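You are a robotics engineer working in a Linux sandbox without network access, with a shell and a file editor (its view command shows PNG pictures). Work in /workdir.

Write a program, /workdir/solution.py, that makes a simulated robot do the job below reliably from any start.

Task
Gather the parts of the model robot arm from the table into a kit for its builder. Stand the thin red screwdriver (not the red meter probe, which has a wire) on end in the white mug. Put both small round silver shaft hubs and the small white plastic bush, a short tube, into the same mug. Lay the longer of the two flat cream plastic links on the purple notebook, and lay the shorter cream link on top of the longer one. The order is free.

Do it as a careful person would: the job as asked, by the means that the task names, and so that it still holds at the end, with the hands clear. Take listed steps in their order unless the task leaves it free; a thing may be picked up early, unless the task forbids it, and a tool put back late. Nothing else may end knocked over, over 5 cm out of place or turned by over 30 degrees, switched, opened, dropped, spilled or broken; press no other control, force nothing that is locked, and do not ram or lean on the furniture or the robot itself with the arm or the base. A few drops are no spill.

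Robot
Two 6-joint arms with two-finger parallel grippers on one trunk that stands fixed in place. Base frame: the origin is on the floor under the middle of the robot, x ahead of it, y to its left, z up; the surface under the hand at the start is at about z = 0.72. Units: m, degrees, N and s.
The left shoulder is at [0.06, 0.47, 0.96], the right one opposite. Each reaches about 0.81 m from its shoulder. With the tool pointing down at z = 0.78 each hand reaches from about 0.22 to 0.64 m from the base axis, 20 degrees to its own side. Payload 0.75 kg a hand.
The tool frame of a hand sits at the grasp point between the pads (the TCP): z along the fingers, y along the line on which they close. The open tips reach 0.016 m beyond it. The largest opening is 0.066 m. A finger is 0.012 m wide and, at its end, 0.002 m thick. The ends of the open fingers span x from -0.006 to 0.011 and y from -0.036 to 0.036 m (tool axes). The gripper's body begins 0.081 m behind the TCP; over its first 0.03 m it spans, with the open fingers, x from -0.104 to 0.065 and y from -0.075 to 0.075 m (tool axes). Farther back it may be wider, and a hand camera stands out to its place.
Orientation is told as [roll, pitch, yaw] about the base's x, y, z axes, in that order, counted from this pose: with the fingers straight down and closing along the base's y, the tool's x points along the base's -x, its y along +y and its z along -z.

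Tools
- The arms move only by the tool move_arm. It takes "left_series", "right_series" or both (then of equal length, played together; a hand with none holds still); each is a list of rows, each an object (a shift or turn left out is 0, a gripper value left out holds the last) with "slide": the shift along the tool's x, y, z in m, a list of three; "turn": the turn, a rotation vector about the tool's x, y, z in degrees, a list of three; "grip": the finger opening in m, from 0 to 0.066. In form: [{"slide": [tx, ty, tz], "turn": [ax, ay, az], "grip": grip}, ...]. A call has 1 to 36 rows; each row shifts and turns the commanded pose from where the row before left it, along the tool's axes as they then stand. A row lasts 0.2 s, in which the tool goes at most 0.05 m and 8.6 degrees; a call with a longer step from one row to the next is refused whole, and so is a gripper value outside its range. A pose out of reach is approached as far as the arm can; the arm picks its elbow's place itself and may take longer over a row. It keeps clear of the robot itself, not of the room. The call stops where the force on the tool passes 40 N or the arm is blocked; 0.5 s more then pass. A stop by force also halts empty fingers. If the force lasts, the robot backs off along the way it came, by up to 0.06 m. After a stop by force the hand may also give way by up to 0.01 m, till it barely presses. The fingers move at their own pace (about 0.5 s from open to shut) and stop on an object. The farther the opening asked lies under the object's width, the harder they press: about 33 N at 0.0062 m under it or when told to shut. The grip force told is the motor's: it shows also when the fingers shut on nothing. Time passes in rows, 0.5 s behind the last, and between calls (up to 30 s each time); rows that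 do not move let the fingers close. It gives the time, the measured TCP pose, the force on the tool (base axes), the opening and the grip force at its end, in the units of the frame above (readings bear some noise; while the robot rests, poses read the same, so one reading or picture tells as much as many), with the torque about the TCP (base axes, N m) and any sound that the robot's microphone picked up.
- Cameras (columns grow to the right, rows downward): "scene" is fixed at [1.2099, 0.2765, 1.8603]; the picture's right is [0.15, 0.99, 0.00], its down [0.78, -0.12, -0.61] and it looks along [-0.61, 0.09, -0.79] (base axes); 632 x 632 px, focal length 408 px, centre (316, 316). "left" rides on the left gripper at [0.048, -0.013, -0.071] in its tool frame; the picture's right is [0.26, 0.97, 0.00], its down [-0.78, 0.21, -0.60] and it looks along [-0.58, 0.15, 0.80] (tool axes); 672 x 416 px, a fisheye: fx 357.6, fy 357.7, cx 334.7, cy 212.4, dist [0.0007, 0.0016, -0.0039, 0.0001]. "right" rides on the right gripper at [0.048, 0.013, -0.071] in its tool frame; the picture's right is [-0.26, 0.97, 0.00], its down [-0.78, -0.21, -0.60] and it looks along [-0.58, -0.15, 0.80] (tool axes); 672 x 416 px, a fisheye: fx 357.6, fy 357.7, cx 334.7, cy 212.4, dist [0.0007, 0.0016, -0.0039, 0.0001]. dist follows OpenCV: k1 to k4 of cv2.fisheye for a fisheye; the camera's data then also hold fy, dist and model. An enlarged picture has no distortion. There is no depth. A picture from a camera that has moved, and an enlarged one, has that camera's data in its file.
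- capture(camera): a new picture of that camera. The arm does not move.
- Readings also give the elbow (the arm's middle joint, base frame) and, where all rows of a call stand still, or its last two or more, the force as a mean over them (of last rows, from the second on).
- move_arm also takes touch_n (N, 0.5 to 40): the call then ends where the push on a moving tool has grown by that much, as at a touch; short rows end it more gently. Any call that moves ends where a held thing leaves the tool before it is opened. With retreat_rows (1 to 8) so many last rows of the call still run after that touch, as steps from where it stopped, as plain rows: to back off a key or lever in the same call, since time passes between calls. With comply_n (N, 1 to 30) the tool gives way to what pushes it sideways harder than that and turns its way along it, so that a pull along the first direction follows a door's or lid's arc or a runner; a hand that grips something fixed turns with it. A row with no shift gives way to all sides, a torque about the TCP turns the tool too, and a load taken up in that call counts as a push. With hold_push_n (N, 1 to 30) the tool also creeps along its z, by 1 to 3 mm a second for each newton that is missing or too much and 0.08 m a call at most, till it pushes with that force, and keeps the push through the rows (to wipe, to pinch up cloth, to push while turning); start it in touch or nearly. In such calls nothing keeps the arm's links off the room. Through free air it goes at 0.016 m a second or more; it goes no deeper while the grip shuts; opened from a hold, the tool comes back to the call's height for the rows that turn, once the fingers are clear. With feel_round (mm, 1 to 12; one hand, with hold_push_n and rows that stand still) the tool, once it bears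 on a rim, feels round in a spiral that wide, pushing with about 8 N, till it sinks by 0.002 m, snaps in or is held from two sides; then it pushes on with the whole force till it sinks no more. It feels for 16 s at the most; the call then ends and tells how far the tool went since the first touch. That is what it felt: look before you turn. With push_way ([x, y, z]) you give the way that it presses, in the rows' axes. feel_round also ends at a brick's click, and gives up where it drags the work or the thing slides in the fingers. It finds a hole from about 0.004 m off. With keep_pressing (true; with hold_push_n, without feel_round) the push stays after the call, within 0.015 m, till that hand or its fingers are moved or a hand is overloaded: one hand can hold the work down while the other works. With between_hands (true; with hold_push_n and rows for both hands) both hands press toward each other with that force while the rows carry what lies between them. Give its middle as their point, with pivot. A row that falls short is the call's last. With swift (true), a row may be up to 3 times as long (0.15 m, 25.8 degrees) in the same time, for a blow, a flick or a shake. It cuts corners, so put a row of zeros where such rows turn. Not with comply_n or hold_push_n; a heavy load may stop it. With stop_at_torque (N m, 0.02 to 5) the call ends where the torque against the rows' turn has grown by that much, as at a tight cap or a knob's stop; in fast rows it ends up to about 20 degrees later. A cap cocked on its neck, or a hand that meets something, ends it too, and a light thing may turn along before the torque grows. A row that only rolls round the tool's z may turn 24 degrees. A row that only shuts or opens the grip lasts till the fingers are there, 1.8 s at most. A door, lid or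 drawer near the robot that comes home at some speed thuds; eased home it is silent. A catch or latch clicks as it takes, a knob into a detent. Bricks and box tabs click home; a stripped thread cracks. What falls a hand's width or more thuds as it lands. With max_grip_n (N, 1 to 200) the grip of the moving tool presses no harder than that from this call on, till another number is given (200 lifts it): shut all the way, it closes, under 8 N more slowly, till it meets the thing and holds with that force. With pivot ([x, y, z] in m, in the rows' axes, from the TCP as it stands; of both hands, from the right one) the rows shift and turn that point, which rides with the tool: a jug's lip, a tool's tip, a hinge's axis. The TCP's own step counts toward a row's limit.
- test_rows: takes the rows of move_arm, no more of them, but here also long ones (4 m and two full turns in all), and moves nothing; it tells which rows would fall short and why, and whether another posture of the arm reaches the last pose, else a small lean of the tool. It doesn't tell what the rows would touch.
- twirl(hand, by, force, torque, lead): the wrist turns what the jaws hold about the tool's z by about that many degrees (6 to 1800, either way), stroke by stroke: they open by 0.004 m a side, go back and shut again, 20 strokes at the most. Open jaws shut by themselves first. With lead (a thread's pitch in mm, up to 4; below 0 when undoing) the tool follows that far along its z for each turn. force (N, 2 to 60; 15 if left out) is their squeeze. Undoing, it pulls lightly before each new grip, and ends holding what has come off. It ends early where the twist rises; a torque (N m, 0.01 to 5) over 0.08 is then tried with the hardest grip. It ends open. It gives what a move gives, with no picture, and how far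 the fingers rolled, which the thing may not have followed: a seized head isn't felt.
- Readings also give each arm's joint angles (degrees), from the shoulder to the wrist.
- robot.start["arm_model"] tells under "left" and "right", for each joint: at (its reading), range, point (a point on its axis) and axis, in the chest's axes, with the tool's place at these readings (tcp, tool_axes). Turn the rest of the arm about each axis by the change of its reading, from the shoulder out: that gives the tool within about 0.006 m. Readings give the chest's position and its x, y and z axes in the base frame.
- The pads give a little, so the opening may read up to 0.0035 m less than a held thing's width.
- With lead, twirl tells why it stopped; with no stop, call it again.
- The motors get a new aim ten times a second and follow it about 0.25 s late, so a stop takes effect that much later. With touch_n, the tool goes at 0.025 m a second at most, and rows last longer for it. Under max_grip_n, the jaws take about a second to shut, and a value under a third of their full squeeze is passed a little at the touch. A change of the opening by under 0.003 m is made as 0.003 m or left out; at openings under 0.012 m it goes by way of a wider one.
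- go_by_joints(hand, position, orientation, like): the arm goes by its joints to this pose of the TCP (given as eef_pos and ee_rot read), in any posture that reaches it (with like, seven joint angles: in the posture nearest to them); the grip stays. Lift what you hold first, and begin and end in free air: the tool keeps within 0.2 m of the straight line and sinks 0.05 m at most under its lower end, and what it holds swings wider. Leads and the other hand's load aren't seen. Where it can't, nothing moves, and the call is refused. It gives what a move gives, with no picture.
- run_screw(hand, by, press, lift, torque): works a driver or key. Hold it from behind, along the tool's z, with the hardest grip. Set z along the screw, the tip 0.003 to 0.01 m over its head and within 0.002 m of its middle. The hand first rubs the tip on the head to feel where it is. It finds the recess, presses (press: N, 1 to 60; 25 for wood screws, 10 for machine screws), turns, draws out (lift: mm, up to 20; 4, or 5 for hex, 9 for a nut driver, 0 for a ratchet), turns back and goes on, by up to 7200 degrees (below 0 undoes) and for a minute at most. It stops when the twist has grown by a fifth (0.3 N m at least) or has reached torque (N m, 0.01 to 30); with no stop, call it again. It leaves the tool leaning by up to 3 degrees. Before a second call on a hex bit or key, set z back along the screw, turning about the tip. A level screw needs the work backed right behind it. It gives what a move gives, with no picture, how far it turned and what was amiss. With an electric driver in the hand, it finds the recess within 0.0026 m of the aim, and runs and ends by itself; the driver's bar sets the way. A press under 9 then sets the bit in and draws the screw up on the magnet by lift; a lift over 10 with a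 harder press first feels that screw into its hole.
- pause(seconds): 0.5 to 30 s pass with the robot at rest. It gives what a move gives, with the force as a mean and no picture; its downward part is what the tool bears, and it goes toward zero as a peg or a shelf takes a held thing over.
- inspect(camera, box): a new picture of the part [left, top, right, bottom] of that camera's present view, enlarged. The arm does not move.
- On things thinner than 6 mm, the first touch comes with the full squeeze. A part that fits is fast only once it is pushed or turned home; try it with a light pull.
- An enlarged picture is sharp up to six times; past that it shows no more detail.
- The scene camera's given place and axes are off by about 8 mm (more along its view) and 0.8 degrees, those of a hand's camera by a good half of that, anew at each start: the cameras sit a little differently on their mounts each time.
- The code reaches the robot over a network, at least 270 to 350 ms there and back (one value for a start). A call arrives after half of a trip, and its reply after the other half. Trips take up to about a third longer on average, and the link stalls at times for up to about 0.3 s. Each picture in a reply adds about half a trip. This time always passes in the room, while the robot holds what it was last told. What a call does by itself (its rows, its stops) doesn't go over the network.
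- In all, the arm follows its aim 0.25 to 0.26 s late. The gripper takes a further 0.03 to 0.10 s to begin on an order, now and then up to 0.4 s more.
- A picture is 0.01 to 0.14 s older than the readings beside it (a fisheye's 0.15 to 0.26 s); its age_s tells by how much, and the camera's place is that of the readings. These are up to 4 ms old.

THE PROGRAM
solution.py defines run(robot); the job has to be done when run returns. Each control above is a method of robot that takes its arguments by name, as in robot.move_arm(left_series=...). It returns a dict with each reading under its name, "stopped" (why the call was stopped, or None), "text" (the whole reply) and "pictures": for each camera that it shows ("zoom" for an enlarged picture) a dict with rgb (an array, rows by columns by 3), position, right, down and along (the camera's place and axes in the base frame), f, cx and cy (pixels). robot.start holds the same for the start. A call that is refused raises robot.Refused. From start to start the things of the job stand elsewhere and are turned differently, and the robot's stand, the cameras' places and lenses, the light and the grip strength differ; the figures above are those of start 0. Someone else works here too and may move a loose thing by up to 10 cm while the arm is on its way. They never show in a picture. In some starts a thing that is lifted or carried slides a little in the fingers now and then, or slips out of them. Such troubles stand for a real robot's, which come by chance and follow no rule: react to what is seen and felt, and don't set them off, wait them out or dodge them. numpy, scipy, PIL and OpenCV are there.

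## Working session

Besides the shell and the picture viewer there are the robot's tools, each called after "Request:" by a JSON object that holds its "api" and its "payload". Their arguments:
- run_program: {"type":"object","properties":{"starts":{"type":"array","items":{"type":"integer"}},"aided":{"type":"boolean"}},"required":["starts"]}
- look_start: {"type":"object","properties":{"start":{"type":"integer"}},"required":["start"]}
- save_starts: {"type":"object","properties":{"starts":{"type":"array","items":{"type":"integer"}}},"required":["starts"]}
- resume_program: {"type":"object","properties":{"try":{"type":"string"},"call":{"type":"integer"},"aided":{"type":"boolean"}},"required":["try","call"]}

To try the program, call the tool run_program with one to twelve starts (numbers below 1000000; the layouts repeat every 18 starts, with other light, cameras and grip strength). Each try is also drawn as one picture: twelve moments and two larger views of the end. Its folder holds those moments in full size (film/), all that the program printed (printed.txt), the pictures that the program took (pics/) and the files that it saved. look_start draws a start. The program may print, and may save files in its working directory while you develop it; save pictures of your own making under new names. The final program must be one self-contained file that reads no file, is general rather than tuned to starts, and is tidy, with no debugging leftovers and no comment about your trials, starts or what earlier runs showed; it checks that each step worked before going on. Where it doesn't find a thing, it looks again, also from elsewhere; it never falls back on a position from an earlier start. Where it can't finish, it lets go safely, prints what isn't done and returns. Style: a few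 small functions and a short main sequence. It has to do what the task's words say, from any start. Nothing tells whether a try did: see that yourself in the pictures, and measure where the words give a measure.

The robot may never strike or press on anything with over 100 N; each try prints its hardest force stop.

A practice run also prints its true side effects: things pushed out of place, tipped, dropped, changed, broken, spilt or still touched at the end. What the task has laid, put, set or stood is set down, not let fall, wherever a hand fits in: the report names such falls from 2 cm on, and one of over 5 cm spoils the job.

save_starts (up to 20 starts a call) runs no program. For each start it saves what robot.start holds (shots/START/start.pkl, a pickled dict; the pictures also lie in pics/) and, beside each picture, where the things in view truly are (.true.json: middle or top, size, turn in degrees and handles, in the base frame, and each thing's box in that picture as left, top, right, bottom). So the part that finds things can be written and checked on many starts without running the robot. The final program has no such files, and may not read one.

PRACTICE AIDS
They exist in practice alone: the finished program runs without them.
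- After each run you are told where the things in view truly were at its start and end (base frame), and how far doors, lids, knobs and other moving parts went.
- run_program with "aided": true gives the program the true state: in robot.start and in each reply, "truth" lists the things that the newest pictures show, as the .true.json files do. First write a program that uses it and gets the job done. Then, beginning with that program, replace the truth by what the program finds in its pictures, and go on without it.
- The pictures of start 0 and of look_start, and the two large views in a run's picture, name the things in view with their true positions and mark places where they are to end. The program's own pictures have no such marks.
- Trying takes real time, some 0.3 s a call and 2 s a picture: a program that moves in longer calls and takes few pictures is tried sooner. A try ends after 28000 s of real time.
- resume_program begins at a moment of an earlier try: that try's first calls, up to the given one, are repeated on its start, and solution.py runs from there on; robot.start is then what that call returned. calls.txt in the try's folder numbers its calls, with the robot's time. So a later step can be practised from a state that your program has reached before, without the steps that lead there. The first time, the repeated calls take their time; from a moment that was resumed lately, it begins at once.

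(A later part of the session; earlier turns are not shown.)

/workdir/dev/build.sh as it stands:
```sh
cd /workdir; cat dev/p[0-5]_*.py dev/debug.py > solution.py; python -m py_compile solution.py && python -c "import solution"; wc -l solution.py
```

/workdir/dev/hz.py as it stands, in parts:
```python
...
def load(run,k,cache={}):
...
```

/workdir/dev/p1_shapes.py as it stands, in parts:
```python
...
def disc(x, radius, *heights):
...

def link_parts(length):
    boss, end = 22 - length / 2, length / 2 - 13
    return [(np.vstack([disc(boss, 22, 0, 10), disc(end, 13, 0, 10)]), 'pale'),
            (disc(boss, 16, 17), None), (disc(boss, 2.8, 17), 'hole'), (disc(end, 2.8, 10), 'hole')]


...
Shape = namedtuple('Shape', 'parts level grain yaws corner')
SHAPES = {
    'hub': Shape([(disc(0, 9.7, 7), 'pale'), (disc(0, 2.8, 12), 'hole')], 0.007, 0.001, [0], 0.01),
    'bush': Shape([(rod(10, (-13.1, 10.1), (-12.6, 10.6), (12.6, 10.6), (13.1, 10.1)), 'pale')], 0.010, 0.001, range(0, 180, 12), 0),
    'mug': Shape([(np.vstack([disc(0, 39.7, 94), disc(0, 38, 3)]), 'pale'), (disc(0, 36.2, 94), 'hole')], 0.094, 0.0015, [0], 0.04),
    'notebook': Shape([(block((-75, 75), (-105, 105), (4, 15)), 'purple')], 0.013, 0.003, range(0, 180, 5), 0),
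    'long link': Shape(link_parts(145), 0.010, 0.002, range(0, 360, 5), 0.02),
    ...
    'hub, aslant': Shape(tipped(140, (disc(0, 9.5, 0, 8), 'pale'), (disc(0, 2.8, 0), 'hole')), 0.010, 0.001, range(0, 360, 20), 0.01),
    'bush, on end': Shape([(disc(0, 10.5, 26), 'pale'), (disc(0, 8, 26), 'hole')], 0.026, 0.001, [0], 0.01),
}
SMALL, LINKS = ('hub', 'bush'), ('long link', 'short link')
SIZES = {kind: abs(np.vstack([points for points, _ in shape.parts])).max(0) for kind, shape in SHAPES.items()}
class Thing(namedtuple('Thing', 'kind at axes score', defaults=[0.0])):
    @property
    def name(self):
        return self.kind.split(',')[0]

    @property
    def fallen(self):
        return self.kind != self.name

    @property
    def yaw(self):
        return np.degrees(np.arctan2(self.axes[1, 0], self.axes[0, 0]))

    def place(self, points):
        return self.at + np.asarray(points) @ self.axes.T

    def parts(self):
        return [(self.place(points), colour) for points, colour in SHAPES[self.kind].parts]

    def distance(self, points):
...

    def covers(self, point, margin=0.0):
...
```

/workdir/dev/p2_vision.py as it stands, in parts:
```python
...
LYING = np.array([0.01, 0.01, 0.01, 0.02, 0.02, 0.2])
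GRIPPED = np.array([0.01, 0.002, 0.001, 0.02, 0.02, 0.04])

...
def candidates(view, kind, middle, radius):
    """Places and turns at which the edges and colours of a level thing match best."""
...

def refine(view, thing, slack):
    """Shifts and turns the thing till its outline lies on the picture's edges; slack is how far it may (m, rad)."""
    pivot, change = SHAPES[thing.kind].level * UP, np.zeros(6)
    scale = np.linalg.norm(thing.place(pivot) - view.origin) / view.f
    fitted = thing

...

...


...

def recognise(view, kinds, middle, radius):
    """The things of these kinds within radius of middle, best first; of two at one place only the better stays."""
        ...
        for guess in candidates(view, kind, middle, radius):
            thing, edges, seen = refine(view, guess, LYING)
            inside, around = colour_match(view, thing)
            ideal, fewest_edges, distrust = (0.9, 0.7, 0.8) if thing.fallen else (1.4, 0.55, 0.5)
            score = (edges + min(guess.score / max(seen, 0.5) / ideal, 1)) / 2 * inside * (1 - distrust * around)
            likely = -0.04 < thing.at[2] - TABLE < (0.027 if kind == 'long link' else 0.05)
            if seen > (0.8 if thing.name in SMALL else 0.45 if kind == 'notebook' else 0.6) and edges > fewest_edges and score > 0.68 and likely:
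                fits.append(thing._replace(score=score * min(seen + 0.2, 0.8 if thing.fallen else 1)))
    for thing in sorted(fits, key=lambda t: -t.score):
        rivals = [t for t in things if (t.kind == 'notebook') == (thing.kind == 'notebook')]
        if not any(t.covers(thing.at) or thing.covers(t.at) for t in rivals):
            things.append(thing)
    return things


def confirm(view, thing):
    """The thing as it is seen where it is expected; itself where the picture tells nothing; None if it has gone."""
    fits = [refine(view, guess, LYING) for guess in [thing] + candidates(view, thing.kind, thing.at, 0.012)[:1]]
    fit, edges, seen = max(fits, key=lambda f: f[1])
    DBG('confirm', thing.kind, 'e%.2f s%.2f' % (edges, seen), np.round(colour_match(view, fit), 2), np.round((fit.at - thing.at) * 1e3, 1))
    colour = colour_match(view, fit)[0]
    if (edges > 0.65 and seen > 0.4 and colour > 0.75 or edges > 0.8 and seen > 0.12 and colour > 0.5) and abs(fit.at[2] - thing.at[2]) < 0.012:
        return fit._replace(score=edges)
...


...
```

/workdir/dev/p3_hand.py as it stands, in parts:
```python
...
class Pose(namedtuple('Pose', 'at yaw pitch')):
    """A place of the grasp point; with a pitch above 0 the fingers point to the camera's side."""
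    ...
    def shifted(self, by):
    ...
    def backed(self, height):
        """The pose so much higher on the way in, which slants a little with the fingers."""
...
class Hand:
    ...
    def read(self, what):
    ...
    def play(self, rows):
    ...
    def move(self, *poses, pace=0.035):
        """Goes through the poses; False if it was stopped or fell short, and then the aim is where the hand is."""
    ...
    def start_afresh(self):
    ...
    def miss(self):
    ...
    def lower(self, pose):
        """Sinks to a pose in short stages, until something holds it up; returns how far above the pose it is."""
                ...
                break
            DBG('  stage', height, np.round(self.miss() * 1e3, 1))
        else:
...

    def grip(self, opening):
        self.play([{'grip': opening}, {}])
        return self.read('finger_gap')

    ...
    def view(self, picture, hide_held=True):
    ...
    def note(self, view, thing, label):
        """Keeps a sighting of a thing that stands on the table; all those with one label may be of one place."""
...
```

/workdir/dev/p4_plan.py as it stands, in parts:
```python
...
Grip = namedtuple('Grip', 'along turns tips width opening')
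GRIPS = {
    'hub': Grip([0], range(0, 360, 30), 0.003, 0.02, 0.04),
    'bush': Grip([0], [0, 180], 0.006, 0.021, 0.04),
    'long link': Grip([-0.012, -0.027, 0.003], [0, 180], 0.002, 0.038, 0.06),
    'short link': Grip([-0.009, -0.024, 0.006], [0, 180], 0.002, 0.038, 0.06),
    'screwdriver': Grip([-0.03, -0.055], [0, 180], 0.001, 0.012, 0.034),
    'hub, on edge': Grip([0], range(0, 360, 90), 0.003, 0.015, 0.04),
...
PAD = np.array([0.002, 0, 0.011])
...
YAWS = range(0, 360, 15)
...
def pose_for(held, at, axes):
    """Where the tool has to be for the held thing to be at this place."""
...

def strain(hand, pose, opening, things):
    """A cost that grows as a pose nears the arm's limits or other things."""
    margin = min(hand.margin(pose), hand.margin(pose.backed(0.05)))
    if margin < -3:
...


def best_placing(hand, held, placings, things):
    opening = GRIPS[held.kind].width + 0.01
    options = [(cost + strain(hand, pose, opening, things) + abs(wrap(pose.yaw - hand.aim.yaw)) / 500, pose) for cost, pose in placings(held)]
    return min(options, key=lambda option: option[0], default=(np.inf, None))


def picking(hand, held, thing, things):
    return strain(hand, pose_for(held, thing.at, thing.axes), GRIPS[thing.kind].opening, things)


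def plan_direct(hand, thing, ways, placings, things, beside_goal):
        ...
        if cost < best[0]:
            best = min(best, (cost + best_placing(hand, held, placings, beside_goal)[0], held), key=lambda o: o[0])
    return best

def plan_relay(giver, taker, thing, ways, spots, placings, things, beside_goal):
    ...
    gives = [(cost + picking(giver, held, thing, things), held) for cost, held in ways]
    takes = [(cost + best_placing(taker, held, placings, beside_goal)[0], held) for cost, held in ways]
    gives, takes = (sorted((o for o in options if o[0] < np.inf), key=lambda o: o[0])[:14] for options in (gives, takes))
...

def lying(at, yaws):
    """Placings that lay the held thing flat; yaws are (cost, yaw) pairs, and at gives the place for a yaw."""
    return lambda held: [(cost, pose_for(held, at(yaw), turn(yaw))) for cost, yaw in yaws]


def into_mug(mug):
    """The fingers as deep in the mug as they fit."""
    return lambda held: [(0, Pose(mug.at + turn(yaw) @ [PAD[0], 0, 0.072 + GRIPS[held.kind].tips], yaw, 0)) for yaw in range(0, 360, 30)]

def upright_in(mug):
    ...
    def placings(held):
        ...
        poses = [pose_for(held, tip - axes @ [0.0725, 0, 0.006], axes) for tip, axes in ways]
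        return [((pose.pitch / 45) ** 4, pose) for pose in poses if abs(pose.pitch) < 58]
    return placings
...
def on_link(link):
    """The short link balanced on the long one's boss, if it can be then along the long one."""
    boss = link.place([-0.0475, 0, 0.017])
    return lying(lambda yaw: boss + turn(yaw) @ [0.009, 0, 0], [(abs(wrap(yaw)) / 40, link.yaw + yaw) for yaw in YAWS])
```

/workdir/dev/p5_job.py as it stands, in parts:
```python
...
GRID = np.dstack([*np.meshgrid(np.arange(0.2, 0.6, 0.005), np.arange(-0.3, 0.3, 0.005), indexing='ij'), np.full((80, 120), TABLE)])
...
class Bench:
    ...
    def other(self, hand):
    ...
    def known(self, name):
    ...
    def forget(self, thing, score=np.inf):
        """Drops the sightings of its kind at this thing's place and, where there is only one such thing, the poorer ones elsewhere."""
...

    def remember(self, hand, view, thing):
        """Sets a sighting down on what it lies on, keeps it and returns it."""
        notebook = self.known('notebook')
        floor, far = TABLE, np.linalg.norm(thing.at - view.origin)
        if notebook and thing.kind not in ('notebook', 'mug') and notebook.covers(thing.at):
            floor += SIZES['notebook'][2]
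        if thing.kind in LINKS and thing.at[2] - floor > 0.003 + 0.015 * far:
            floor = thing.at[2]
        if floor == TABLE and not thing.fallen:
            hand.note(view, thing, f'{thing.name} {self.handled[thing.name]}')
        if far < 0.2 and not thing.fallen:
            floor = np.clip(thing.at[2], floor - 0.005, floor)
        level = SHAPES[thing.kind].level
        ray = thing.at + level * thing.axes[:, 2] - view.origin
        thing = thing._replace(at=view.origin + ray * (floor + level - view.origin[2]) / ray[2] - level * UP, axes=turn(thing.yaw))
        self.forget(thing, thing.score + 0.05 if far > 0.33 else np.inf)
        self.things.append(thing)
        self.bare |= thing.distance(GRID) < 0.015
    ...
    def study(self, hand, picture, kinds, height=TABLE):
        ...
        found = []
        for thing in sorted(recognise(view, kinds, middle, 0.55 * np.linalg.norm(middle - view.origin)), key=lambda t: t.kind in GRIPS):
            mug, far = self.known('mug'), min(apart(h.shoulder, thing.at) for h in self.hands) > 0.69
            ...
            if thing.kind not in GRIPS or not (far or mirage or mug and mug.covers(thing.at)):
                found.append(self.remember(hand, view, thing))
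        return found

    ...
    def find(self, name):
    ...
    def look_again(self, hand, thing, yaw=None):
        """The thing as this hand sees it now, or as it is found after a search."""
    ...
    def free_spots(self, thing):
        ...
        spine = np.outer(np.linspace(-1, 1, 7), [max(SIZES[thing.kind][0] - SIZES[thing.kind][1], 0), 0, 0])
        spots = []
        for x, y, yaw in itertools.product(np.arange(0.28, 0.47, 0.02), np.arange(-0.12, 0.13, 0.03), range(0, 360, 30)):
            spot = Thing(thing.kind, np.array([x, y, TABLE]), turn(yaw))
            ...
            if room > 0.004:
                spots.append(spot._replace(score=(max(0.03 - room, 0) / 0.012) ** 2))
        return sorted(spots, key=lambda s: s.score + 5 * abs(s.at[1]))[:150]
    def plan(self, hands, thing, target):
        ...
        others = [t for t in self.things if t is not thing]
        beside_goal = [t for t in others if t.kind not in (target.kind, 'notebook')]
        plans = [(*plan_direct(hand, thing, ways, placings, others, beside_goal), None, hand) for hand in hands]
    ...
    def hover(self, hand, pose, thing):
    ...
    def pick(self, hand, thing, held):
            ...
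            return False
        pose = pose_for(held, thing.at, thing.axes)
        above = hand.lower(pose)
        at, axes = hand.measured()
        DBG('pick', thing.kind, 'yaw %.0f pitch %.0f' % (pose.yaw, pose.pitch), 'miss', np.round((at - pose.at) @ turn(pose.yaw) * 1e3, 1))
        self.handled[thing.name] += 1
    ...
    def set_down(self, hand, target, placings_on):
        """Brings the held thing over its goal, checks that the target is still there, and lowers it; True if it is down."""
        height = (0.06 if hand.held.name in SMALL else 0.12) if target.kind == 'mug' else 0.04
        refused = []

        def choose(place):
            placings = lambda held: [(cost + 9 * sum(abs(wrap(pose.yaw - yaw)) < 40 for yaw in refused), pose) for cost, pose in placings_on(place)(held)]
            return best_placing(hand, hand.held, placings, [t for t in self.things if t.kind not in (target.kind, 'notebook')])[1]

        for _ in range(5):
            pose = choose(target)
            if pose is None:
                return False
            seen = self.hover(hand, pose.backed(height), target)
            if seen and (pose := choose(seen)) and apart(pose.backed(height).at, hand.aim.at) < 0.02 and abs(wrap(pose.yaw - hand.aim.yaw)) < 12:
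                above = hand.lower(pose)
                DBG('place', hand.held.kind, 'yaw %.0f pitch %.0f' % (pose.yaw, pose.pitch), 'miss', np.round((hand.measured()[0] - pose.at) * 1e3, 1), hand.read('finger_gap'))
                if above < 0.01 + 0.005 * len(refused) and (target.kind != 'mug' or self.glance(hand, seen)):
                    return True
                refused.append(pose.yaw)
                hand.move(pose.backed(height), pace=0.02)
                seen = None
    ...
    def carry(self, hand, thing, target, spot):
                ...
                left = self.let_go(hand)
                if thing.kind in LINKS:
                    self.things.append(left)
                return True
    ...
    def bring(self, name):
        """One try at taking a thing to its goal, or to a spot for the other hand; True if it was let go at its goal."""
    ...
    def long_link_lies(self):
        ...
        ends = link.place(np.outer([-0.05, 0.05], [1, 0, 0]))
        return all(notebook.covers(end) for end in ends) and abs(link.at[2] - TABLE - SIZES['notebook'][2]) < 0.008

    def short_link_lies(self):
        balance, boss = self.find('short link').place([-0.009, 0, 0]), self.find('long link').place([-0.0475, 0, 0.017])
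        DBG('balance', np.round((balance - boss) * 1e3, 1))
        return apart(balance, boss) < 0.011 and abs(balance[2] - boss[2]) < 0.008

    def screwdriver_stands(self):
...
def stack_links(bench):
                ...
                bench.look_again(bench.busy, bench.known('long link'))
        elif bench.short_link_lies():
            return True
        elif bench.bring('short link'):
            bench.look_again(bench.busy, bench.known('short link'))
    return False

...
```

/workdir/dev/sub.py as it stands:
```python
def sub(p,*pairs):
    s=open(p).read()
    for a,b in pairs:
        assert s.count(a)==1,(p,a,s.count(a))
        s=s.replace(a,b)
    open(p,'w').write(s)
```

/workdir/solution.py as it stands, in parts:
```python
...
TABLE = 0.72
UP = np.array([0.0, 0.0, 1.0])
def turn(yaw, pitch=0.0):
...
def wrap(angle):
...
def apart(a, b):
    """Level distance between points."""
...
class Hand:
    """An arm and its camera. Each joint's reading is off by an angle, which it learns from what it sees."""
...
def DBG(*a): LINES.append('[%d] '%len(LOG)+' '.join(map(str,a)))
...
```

```bash
cd /workdir; mkdir -p dev/old3; cp dev/p[0-5]_*.py dev/old3/; python - <<'E'
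import sys; sys.path.insert(0,'dev')
from sub import sub
sub('dev/p1_shapes.py',
 ('''def link_parts(length):
    boss, end = 22 - length / 2, length / 2 - 13
''','''def link_parts(length, flipped=False):
    boss, end = 22 - length / 2, length / 2 - 13
    if flipped:
        return [(np.vstack([disc(boss, 22, 7, 17), disc(end, 13, 0, 10)]), 'pale'), (disc(boss, 2.8, 17), 'hole'), (disc(end, 2.8, 10), 'hole')]
'''),
 ("""    'bush, on end'""","""    'long link, flipped': Shape(link_parts(145, True), 0.014, 0.002, range(0, 360, 5), 0.02),
    'short link, flipped': Shape(link_parts(110, True), 0.014, 0.002, range(0, 360, 5), 0.02),
    'bush, on end'"""),
 ('''    def place(self, points):''','''    @property
    def pitch(self):
        return -np.degrees(np.arcsin(self.axes[2, 0]))

    def place(self, points):'''))
sub('dev/p2_vision.py',
 ("GRIPPED = ","LEANING = np.array([0.01, 0.01, 0.01, 0.02, 0.07, 0.2])\nGRIPPED = "),
 ("def refine(view, thing, slack):","def refine(view, thing, slack=None):"),
 ("    pivot, change = SHAPES","    if slack is None:\n        slack = LEANING if thing.name in LINKS else LYING\n    pivot, change = SHAPES"),
 ("refine(view, guess, LYING)\n            inside","refine(view, guess)\n            inside"),
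 ("(0.027 if kind == 'long link' else 0.05)","(0.027 if thing.name == 'long link' else 0.05)"),
 ("(0.8 if thing.name in SMALL else 0.45 if kind == 'notebook' else 0.6)","{'notebook': 0.45, 'mug': 0.6, 'screwdriver': 0.6}.get(kind, 0.78)"),
 ("""        rivals = [t for t in things if (t.kind == 'notebook') == (thing.kind == 'notebook')]
        if not any(t.covers(thing.at) or thing.covers(t.at) for t in rivals):
""","""        rivals = [t for t in things if not (bears(t, thing) or bears(thing, t))]
        if not any(t.covers(thing.at) or thing.covers(t.at) for t in rivals):
"""),
 ("def recognise(","""def bears(lower, upper):
    \"\"\"Whether the one thing may lie on the other.\"\"\"
    stacked = (lower.name, upper.name) == LINKS and upper.at[2] > TABLE + 0.022
    return stacked or lower.name == 'notebook' != upper.name


def recognise("""),
 ("""    fits = [refine(view, guess, LYING) for guess in [thing] + candidates(view, thing.kind, thing.at, 0.012)[:1]]
    fit, edges, seen = max(fits, key=lambda f: f[1])
""","""    fits = [refine(view, guess) for guess in [thing] + candidates(view, thing.kind, thing.at, 0.02)[:1]]
    if max(edges for _, edges, _ in fits) < 0.8:
        fits += [refine(view, thing._replace(at=thing.at + 0.01 * turn(yaw)[:, 0])) for yaw in range(0, 360, 60)]
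    fit, edges, seen = max(fits, key=lambda f: f[1] - 5 * apart(f[0].at, thing.at))
"""),
 ("abs(fit.at[2] - thing.at[2]) < 0.012","abs(fit.at[2] - thing.at[2]) < 0.018"),
)
sub('dev/p3_hand.py',
 ("""        self.play([{'grip': opening}, {}])
""","""        if not self.play([{'grip': opening}, {}]):
            DBG('STOP grip', str(self.reading['stopped'])[:200])
            self.start_afresh()
"""),
 ("DBG('  stage', height, np.round(self.miss() * 1e3, 1))","DBG('  stage', round(height, 3), np.round(self.miss() * 1e3, 1), self.read('wrist_force'))"))
sub('dev/p4_plan.py',
 ("Grip([-0.03, -0.055], [0, 180], 0.001,","Grip([-0.03, -0.055], [0, 180], 0.0015,"),
 ("}\nPAD","}\nGRIPS.update({f'{name}, flipped': GRIPS[name] for name in LINKS})\nPlacing = namedtuple('Placing', 'cost pose over')\nPAD"),
 ('''def strain(hand, pose, opening, things):
    """A cost that grows as a pose nears the arm's limits or other things."""
    margin = min(hand.margin(pose), hand.margin(pose.backed(0.05)))''','''def strain(hand, pose, over, opening, things):
    """A cost that grows as a pose nears other things, or as it or the pose over it nears the arm's limits."""
    margin = min(hand.margin(pose), hand.margin(over))'''),
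 ("""    options = [(cost + strain(hand, pose, opening, things) + abs(wrap(pose.yaw - hand.aim.yaw)) / 500, pose) for cost, pose in placings(held)]
    return min(options, key=lambda option: option[0], default=(np.inf, None))""","""    options = [Placing(cost + strain(hand, pose, over, opening, things) + abs(wrap(pose.yaw - hand.aim.yaw)) / 500, pose, over)
               for cost, pose, over in placings(held)]
    return min(options, key=lambda option: option.cost, default=Placing(np.inf, None, None))"""),
 ("""    return strain(hand, pose_for(held, thing.at, thing.axes), GRIPS""","""    pose = pose_for(held, thing.at, thing.axes)
    return strain(hand, pose, pose.backed(0.05), GRIPS"""),
 ("best_placing(hand, held, placings, beside_goal)[0]","best_placing(hand, held, placings, beside_goal).cost"),
 ("best_placing(taker, held, placings, beside_goal)[0]","best_placing(taker, held, placings, beside_goal).cost"),
 ('''def lying(at, yaws):
    """Placings that lay the held thing flat; yaws are (cost, yaw) pairs, and at gives the place for a yaw."""
    return lambda held: [(cost, pose_for(held, at(yaw), turn(yaw))) for cost, yaw in yaws]
''','''def from_above(cost, pose, height, aside=0.0):
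    return Placing(cost, pose, pose.backed(height).shifted(aside * pose.axes[:, 1]))


def lying(at, yaws, aside=0.0):
    """Placings that lay the held thing flat; yaws are (cost, yaw) pairs, and at gives the place for a yaw."""
    return lambda held: [from_above(cost, pose_for(held, at(yaw), turn(yaw)), 0.04, aside) for cost, yaw in yaws]
'''),
 ("""    return lambda held: [(0, Pose(mug.at + turn(yaw) @ [PAD[0], 0, 0.072 + GRIPS[held.kind].tips], yaw, 0)) for yaw in range(0, 360, 30)]""",
  """    return lambda held: [from_above(0, Pose(mug.at + turn(yaw) @ [PAD[0], 0, 0.075], yaw, 0), 0.06) for yaw in range(0, 360, 30)]"""),
 ("return [((pose.pitch / 45) ** 4, pose) for pose","return [from_above((pose.pitch / 45) ** 4, pose, 0.12) for pose"),
 ('''    """The short link balanced on the long one's boss, if it can be then along the long one."""
    boss = link.place([-0.0475, 0, 0.017])
    return lying(lambda yaw: boss + turn(yaw) @ [0.009, 0, 0], [(abs(wrap(yaw)) / 40, link.yaw + yaw) for yaw in YAWS])''',
  '''    """The short link balanced on the long one's boss, along it if possible; it comes from the side, so as not to hide it."""
    boss = link.place([-0.046, 0, 0.017])
    return lying(lambda yaw: boss + turn(yaw) @ [0.009, 0, 0], [(abs(wrap(yaw)) / 40, link.yaw + yaw) for yaw in YAWS], 0.055)'''),
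)
sub('dev/p5_job.py',
 ("""        notebook = self.known('notebook')
        floor, far = TABLE, np.linalg.norm(thing.at - view.origin)
        if notebook and thing.kind not in ('notebook', 'mug') and notebook.covers(thing.at):
            floor += SIZES['notebook'][2]
        if thing.kind in LINKS and thing.at[2] - floor > 0.003 + 0.015 * far:
            floor = thing.at[2]
        if floor == TABLE and not thing.fallen:
            hand.note(view, thing, f'{thing.name} {self.handled[thing.name]}')
        if far < 0.2 and not thing.fallen:
            floor = np.clip(thing.at[2], floor - 0.005, floor)
        level = SHAPES[thing.kind].level
        ray = thing.at + level * thing.axes[:, 2] - view.origin
        thing = thing._replace(at=view.origin + ray * (floor + level - view.origin[2]) / ray[2] - level * UP, axes=turn(thing.yaw))
        self.forget(thing, thing.score + 0.05 if far > 0.33 else np.inf)
""","""        floor, far = self.floor_under(thing), np.linalg.norm(thing.at - view.origin)
        if thing.name in LINKS and (far < 0.2 or thing.at[2] - floor > 0.003 + 0.015 * far):
            floor = max(thing.at[2], TABLE - 0.005)
        elif not thing.fallen:
            if floor == TABLE:
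                hand.note(view, thing, f'{thing.name} {self.handled[thing.name]}')
            if far < 0.2:
                floor = np.clip(thing.at[2], floor - 0.005, floor + 0.004)
        level, axes = SHAPES[thing.kind].level, turn(thing.yaw, thing.pitch if thing.name in LINKS and abs(thing.pitch) > 4 else 0)
        ray = thing.at + level * thing.axes[:, 2] - view.origin
        thing = thing._replace(at=view.origin + ray * (floor + level - view.origin[2]) / ray[2] - level * axes[:, 2], axes=axes)
        self.forget(thing, thing.score + 0.05 if far > 0.33 else np.inf)
"""),
 ("    def remember(self","""    def floor_under(self, thing):
        \"\"\"The top of the table or of the notebook; near the notebook's edge, the thing's apparent height decides.\"\"\"
        notebook, top = self.known('notebook'), TABLE + SIZES['notebook'][2]
        margin = 0 if thing.fallen else np.clip(2.5 * (thing.at[2] - (TABLE + top) / 2), -0.02, 0.02)
        return top if notebook and thing.kind in GRIPS and notebook.covers(thing.at, margin) else TABLE

    def remember(self"""),
 ("key=lambda t: t.kind in GRIPS):","key=lambda t: (t.kind in GRIPS, t.score)):"),
 ("""                found.append(self.remember(hand, view, thing))
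        return found""","""                found.append(self.remember(hand, view, thing))
        return [thing for thing in found if any(thing is t for t in self.things)]"""),
 ("""        spots = []
        for x, y, yaw""","""        edge, spots = GRID[np.argmax(self.bare.mean(1) > 0.3), 0, 0], []
        for x, y, yaw"""),
 ("""                spots.append(spot._replace(score=(max(0.03 - room, 0) / 0.012) ** 2))""","""                inward = spot.place(spine)[:, 0].min() - SIZES[thing.kind][1] - edge
                spots.append(spot._replace(score=(max(0.03 - room, 0) / 0.012) ** 2 + (max(0.05 - inward, 0) / 0.018) ** 2))"""),
 ("beside_goal = [t for t in others if t.kind not in (target.kind, 'notebook')]","beside_goal = [t for t in others if t.name not in (target.name, 'notebook')]"),
 ("np.round((at - pose.at) @ turn(pose.yaw) * 1e3, 1))","np.round((at - pose.at) @ turn(pose.yaw) * 1e3, 1), hand.read('wrist_force'))"),
 ("""        height = (0.06 if hand.held.name in SMALL else 0.12) if target.kind == 'mug' else 0.04
        refused = []

        def choose(place):
            placings = lambda held: [(cost + 9 * sum(abs(wrap(pose.yaw - yaw)) < 40 for yaw in refused), pose) for cost, pose in placings_on(place)(held)]
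            return best_placing(hand, hand.held, placings, [t for t in self.things if t.kind not in (target.kind, 'notebook')])[1]

        for _ in range(5):
            pose = choose(target)
            if pose is None:
                return False
            seen = self.hover(hand, pose.backed(height), target)
            if seen and (pose := choose(seen)) and apart(pose.backed(height).at, hand.aim.at) < 0.02 and abs(wrap(pose.yaw - hand.aim.yaw)) < 12:
                above = hand.lower(pose)
""","""        refused = []

        def choose(place):
            blocked = lambda way: 9 * sum(abs(wrap(way.pose.yaw - yaw)) < 40 for yaw in refused)
            placings = lambda held: [way._replace(cost=way.cost + blocked(way)) for way in placings_on(place)(held)]
            return best_placing(hand, hand.held, placings, [t for t in self.things if t.name not in (target.name, 'notebook')])

        for _ in range(5):
            way = choose(target)
            if way.cost == np.inf:
                return False
            seen = self.hover(hand, way.over, target)
            if seen and (way := choose(seen)).cost < np.inf and apart(way.over.at, hand.aim.at) < 0.025 and abs(wrap(way.over.yaw - hand.aim.yaw)) < 12:
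                pose, height = way.pose, way.over.at[2] - way.pose.at[2]
                if apart(hand.aim.at, pose.backed(height).at) > 0.008:
                    hand.move(pose.backed(height), pace=0.02)
                above = hand.lower(pose)
"""),
 ("if thing.kind in LINKS:\n                    self.things","if thing.name in LINKS:\n                    self.things"),
 ("""        balance, boss = self.find('short link').place([-0.009, 0, 0]), self.find('long link').place([-0.0475, 0, 0.017])
        DBG('balance', np.round((balance - boss) * 1e3, 1))
        return apart(balance, boss) < 0.011 and abs(balance[2] - boss[2]) < 0.008
""","""        \"\"\"Whether the short link has stayed where it was let go, and has at most tipped onto the long one's tail.\"\"\"
        laid, base = self.known('short link'), self.known('long link')
        link = self.look_again(self.busy, laid)
        DBG('balance', np.round((link.at - laid.at) * 1e3, 1), link.kind, round(link.pitch, 1), round(link.score, 2))
        sag = 12 if abs(wrap(link.yaw - base.yaw)) < 12 else 7
        return apart(link.at, laid.at) < 0.025 and link.at[2] > TABLE + 0.022 and -7 < link.pitch < sag
"""),
 ("""        elif bench.short_link_lies():
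            return True
        elif bench.bring('short link'):
            bench.look_again(bench.busy, bench.known('short link'))
""","""        elif bench.bring('short link') and bench.short_link_lies():
            return True
"""),
)
E
sh dev/build.sh; python - <<'E'
import sys; sys.path.insert(0,'dev')
from hz import *
import solution as S
K=[*LINKS,'short link, flipped']
for run,ks in (('013_start50',(44,45,46,47,48,113,116,117,128,131,132,136,137,139,140)),('013_start36',(38,)),('013_start52',(38,)),('013_start39',(41,)),('011_start22',(46,47,48,49))):
  for k in ks:
    h,p,e=load(run,k); v=h.view(p); ray=v.ray(np.array(v.clear.shape)/2); m=v.origin+ray*(TABLE+.02-v.origin[2])/ray[2]; d=np.linalg.norm(m-v.origin)
    T={t['name']:t for t in e['truth']}; f=lambda n:'%s z%.0f t%.0f'%(n[0],(T[n]['centre'][2]-.7285)*1e3,T[n]['tilt']) if n in T else ''
    print(run[-2:],k,'d%.2f'%d,f('long link'),f('short link'),'|',*['%s z%.0f p%.0f sc%.2f;'%(t.kind,(t.at[2]-TABLE)*1e3,t.pitch,t.score) for t in recognise(v,K,m,.55*d)])
E
```

```text
1091 solution.py
50 44 d0.26 l z14 t1 s z29 t5 | long link z20 p7 sc0.93; short link z25 p7 sc0.85;
50 45 d0.32 l z14 t1 s z29 t5 | long link z20 p7 sc0.93; short link z25 p7 sc0.84;
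50 46 d0.33 l z14 t1 s z29 t5 | long link z20 p7 sc0.94; short link z25 p7 sc0.84;
50 47 d0.33 l z14 t1 s z29 t5 | long link z20 p7 sc0.94; short link z25 p7 sc0.84;
50 48 d0.33 l z14 t1 s z29 t5 |
50 113 d0.34 l z14 t1 s z29 t5 | long link z24 p6 sc0.75;
50 116 d0.29 l z14 t1 s z29 t5 |
50 117 d0.16 l z14 t1 s z29 t5 | short link z23 p7 sc0.79;
50 128 d0.23 l z14 t2 s z6 t170 | short link, flipped z7 p-10 sc0.77;
50 131 d0.25 l z14 t2 s z6 t170 | short link, flipped z11 p-12 sc0.77;
50 132 d0.14 l z14 t2 s z6 t170 | short link, flipped z11 p-12 sc0.76;
50 136 d0.36 l z14 t1 s z-2 t174 | long link z17 p0 sc0.92;
50 137 d0.26 l z14 t1 s z-2 t174 | short link, flipped z-0 p2 sc0.80;
50 139 d0.28 l z14 t1 s z-2 t174 | long link z18 p-0 sc0.88;
50 140 d0.33 l z14 t1 s z-2 t174 | long link z18 p-0 sc0.89;
36 38 d0.25 l z14 t1 s z31 t1 | short link, flipped z28 p-5 sc0.70;
52 38 d0.26 l z15 t1 s z33 t1 | short link, flipped z27 p-3 sc0.72;
39 41 d0.26 l z14 t2 s z31 t2 | short link z30 p0 sc0.81;
22 46 d0.31 l z14 t1 s z11 t13 | long link z15 p0 sc0.99; short link z32 p-12 sc0.71;
22 47 d0.27 l z14 t1 s z11 t13 | long link z16 p-1 sc0.95; short link z23 p-6 sc0.68;
22 48 d0.24 l z14 t1 s z11 t13 | short link z13 p-14 sc0.89;
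22 49 d0.14 l z14 t1 s z11 t13 | short link z14 p-14 sc0.82;
```

```bash
cd /workdir; python - <<'E'
import sys; sys.path.insert(0,'dev')
from sub import sub
sub('dev/p5_job.py',("abs(link.at[2] - TABLE - SIZES['notebook'][2]) < 0.008","link.at[2] > TABLE + 0.007 and abs(link.pitch) < 9"),("link.at[2] > TABLE + 0.022 and -7","link.at[2] > TABLE + 0.021 and -7"))
E
cat > dev/tail_slip.py <<'E'

_play = Hand.play
ST = dict(rng=None, held=None, due=None, n=0)
def play(self, rows):
    if ST['rng'] is None: ST['rng'] = np.random.default_rng(int(abs(self.robot.start['left_eef_pos'][0] * 1e4 + self.robot.start['right_eef_pos'][2] * 1e5)))
    if self.held is None:
        if ST['held'] is self: ST['held'] = None
    elif 'slide' in rows[0]:
        if ST['held'] is None:
            ST['held'] = self
            ST['due'] = int(ST['rng'].integers(3, 26)) if ST['rng'].random() < PSLIP.get(self.held.name, 0.5) and ST['n'] < 5 else None
        if ST['due'] is not None:
            if ST['due'] < len(rows):
                k = ST['due']; ST['due'] = None; ST['n'] += 1
                _play(self, rows[:k] + [dict(rows[k], grip=min(self.read('finger_gap') + 0.02, 0.066))] + rows[k + 1:k + 2])
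                DBG('FORCED', self.held.kind)
                return False
            ST['due'] -= len(rows)
    return _play(self, rows)
Hand.play = play
PSLIP = {'hub': 0.4, 'bush': 0.4, 'screwdriver': 0.4}
E
sh dev/build.sh; cat dev/tail_slip.py >> solution.py; python -c "import solution"; python dev/ev9.py 2>&1 | tail -3
```

```text
1091 solution.py
```

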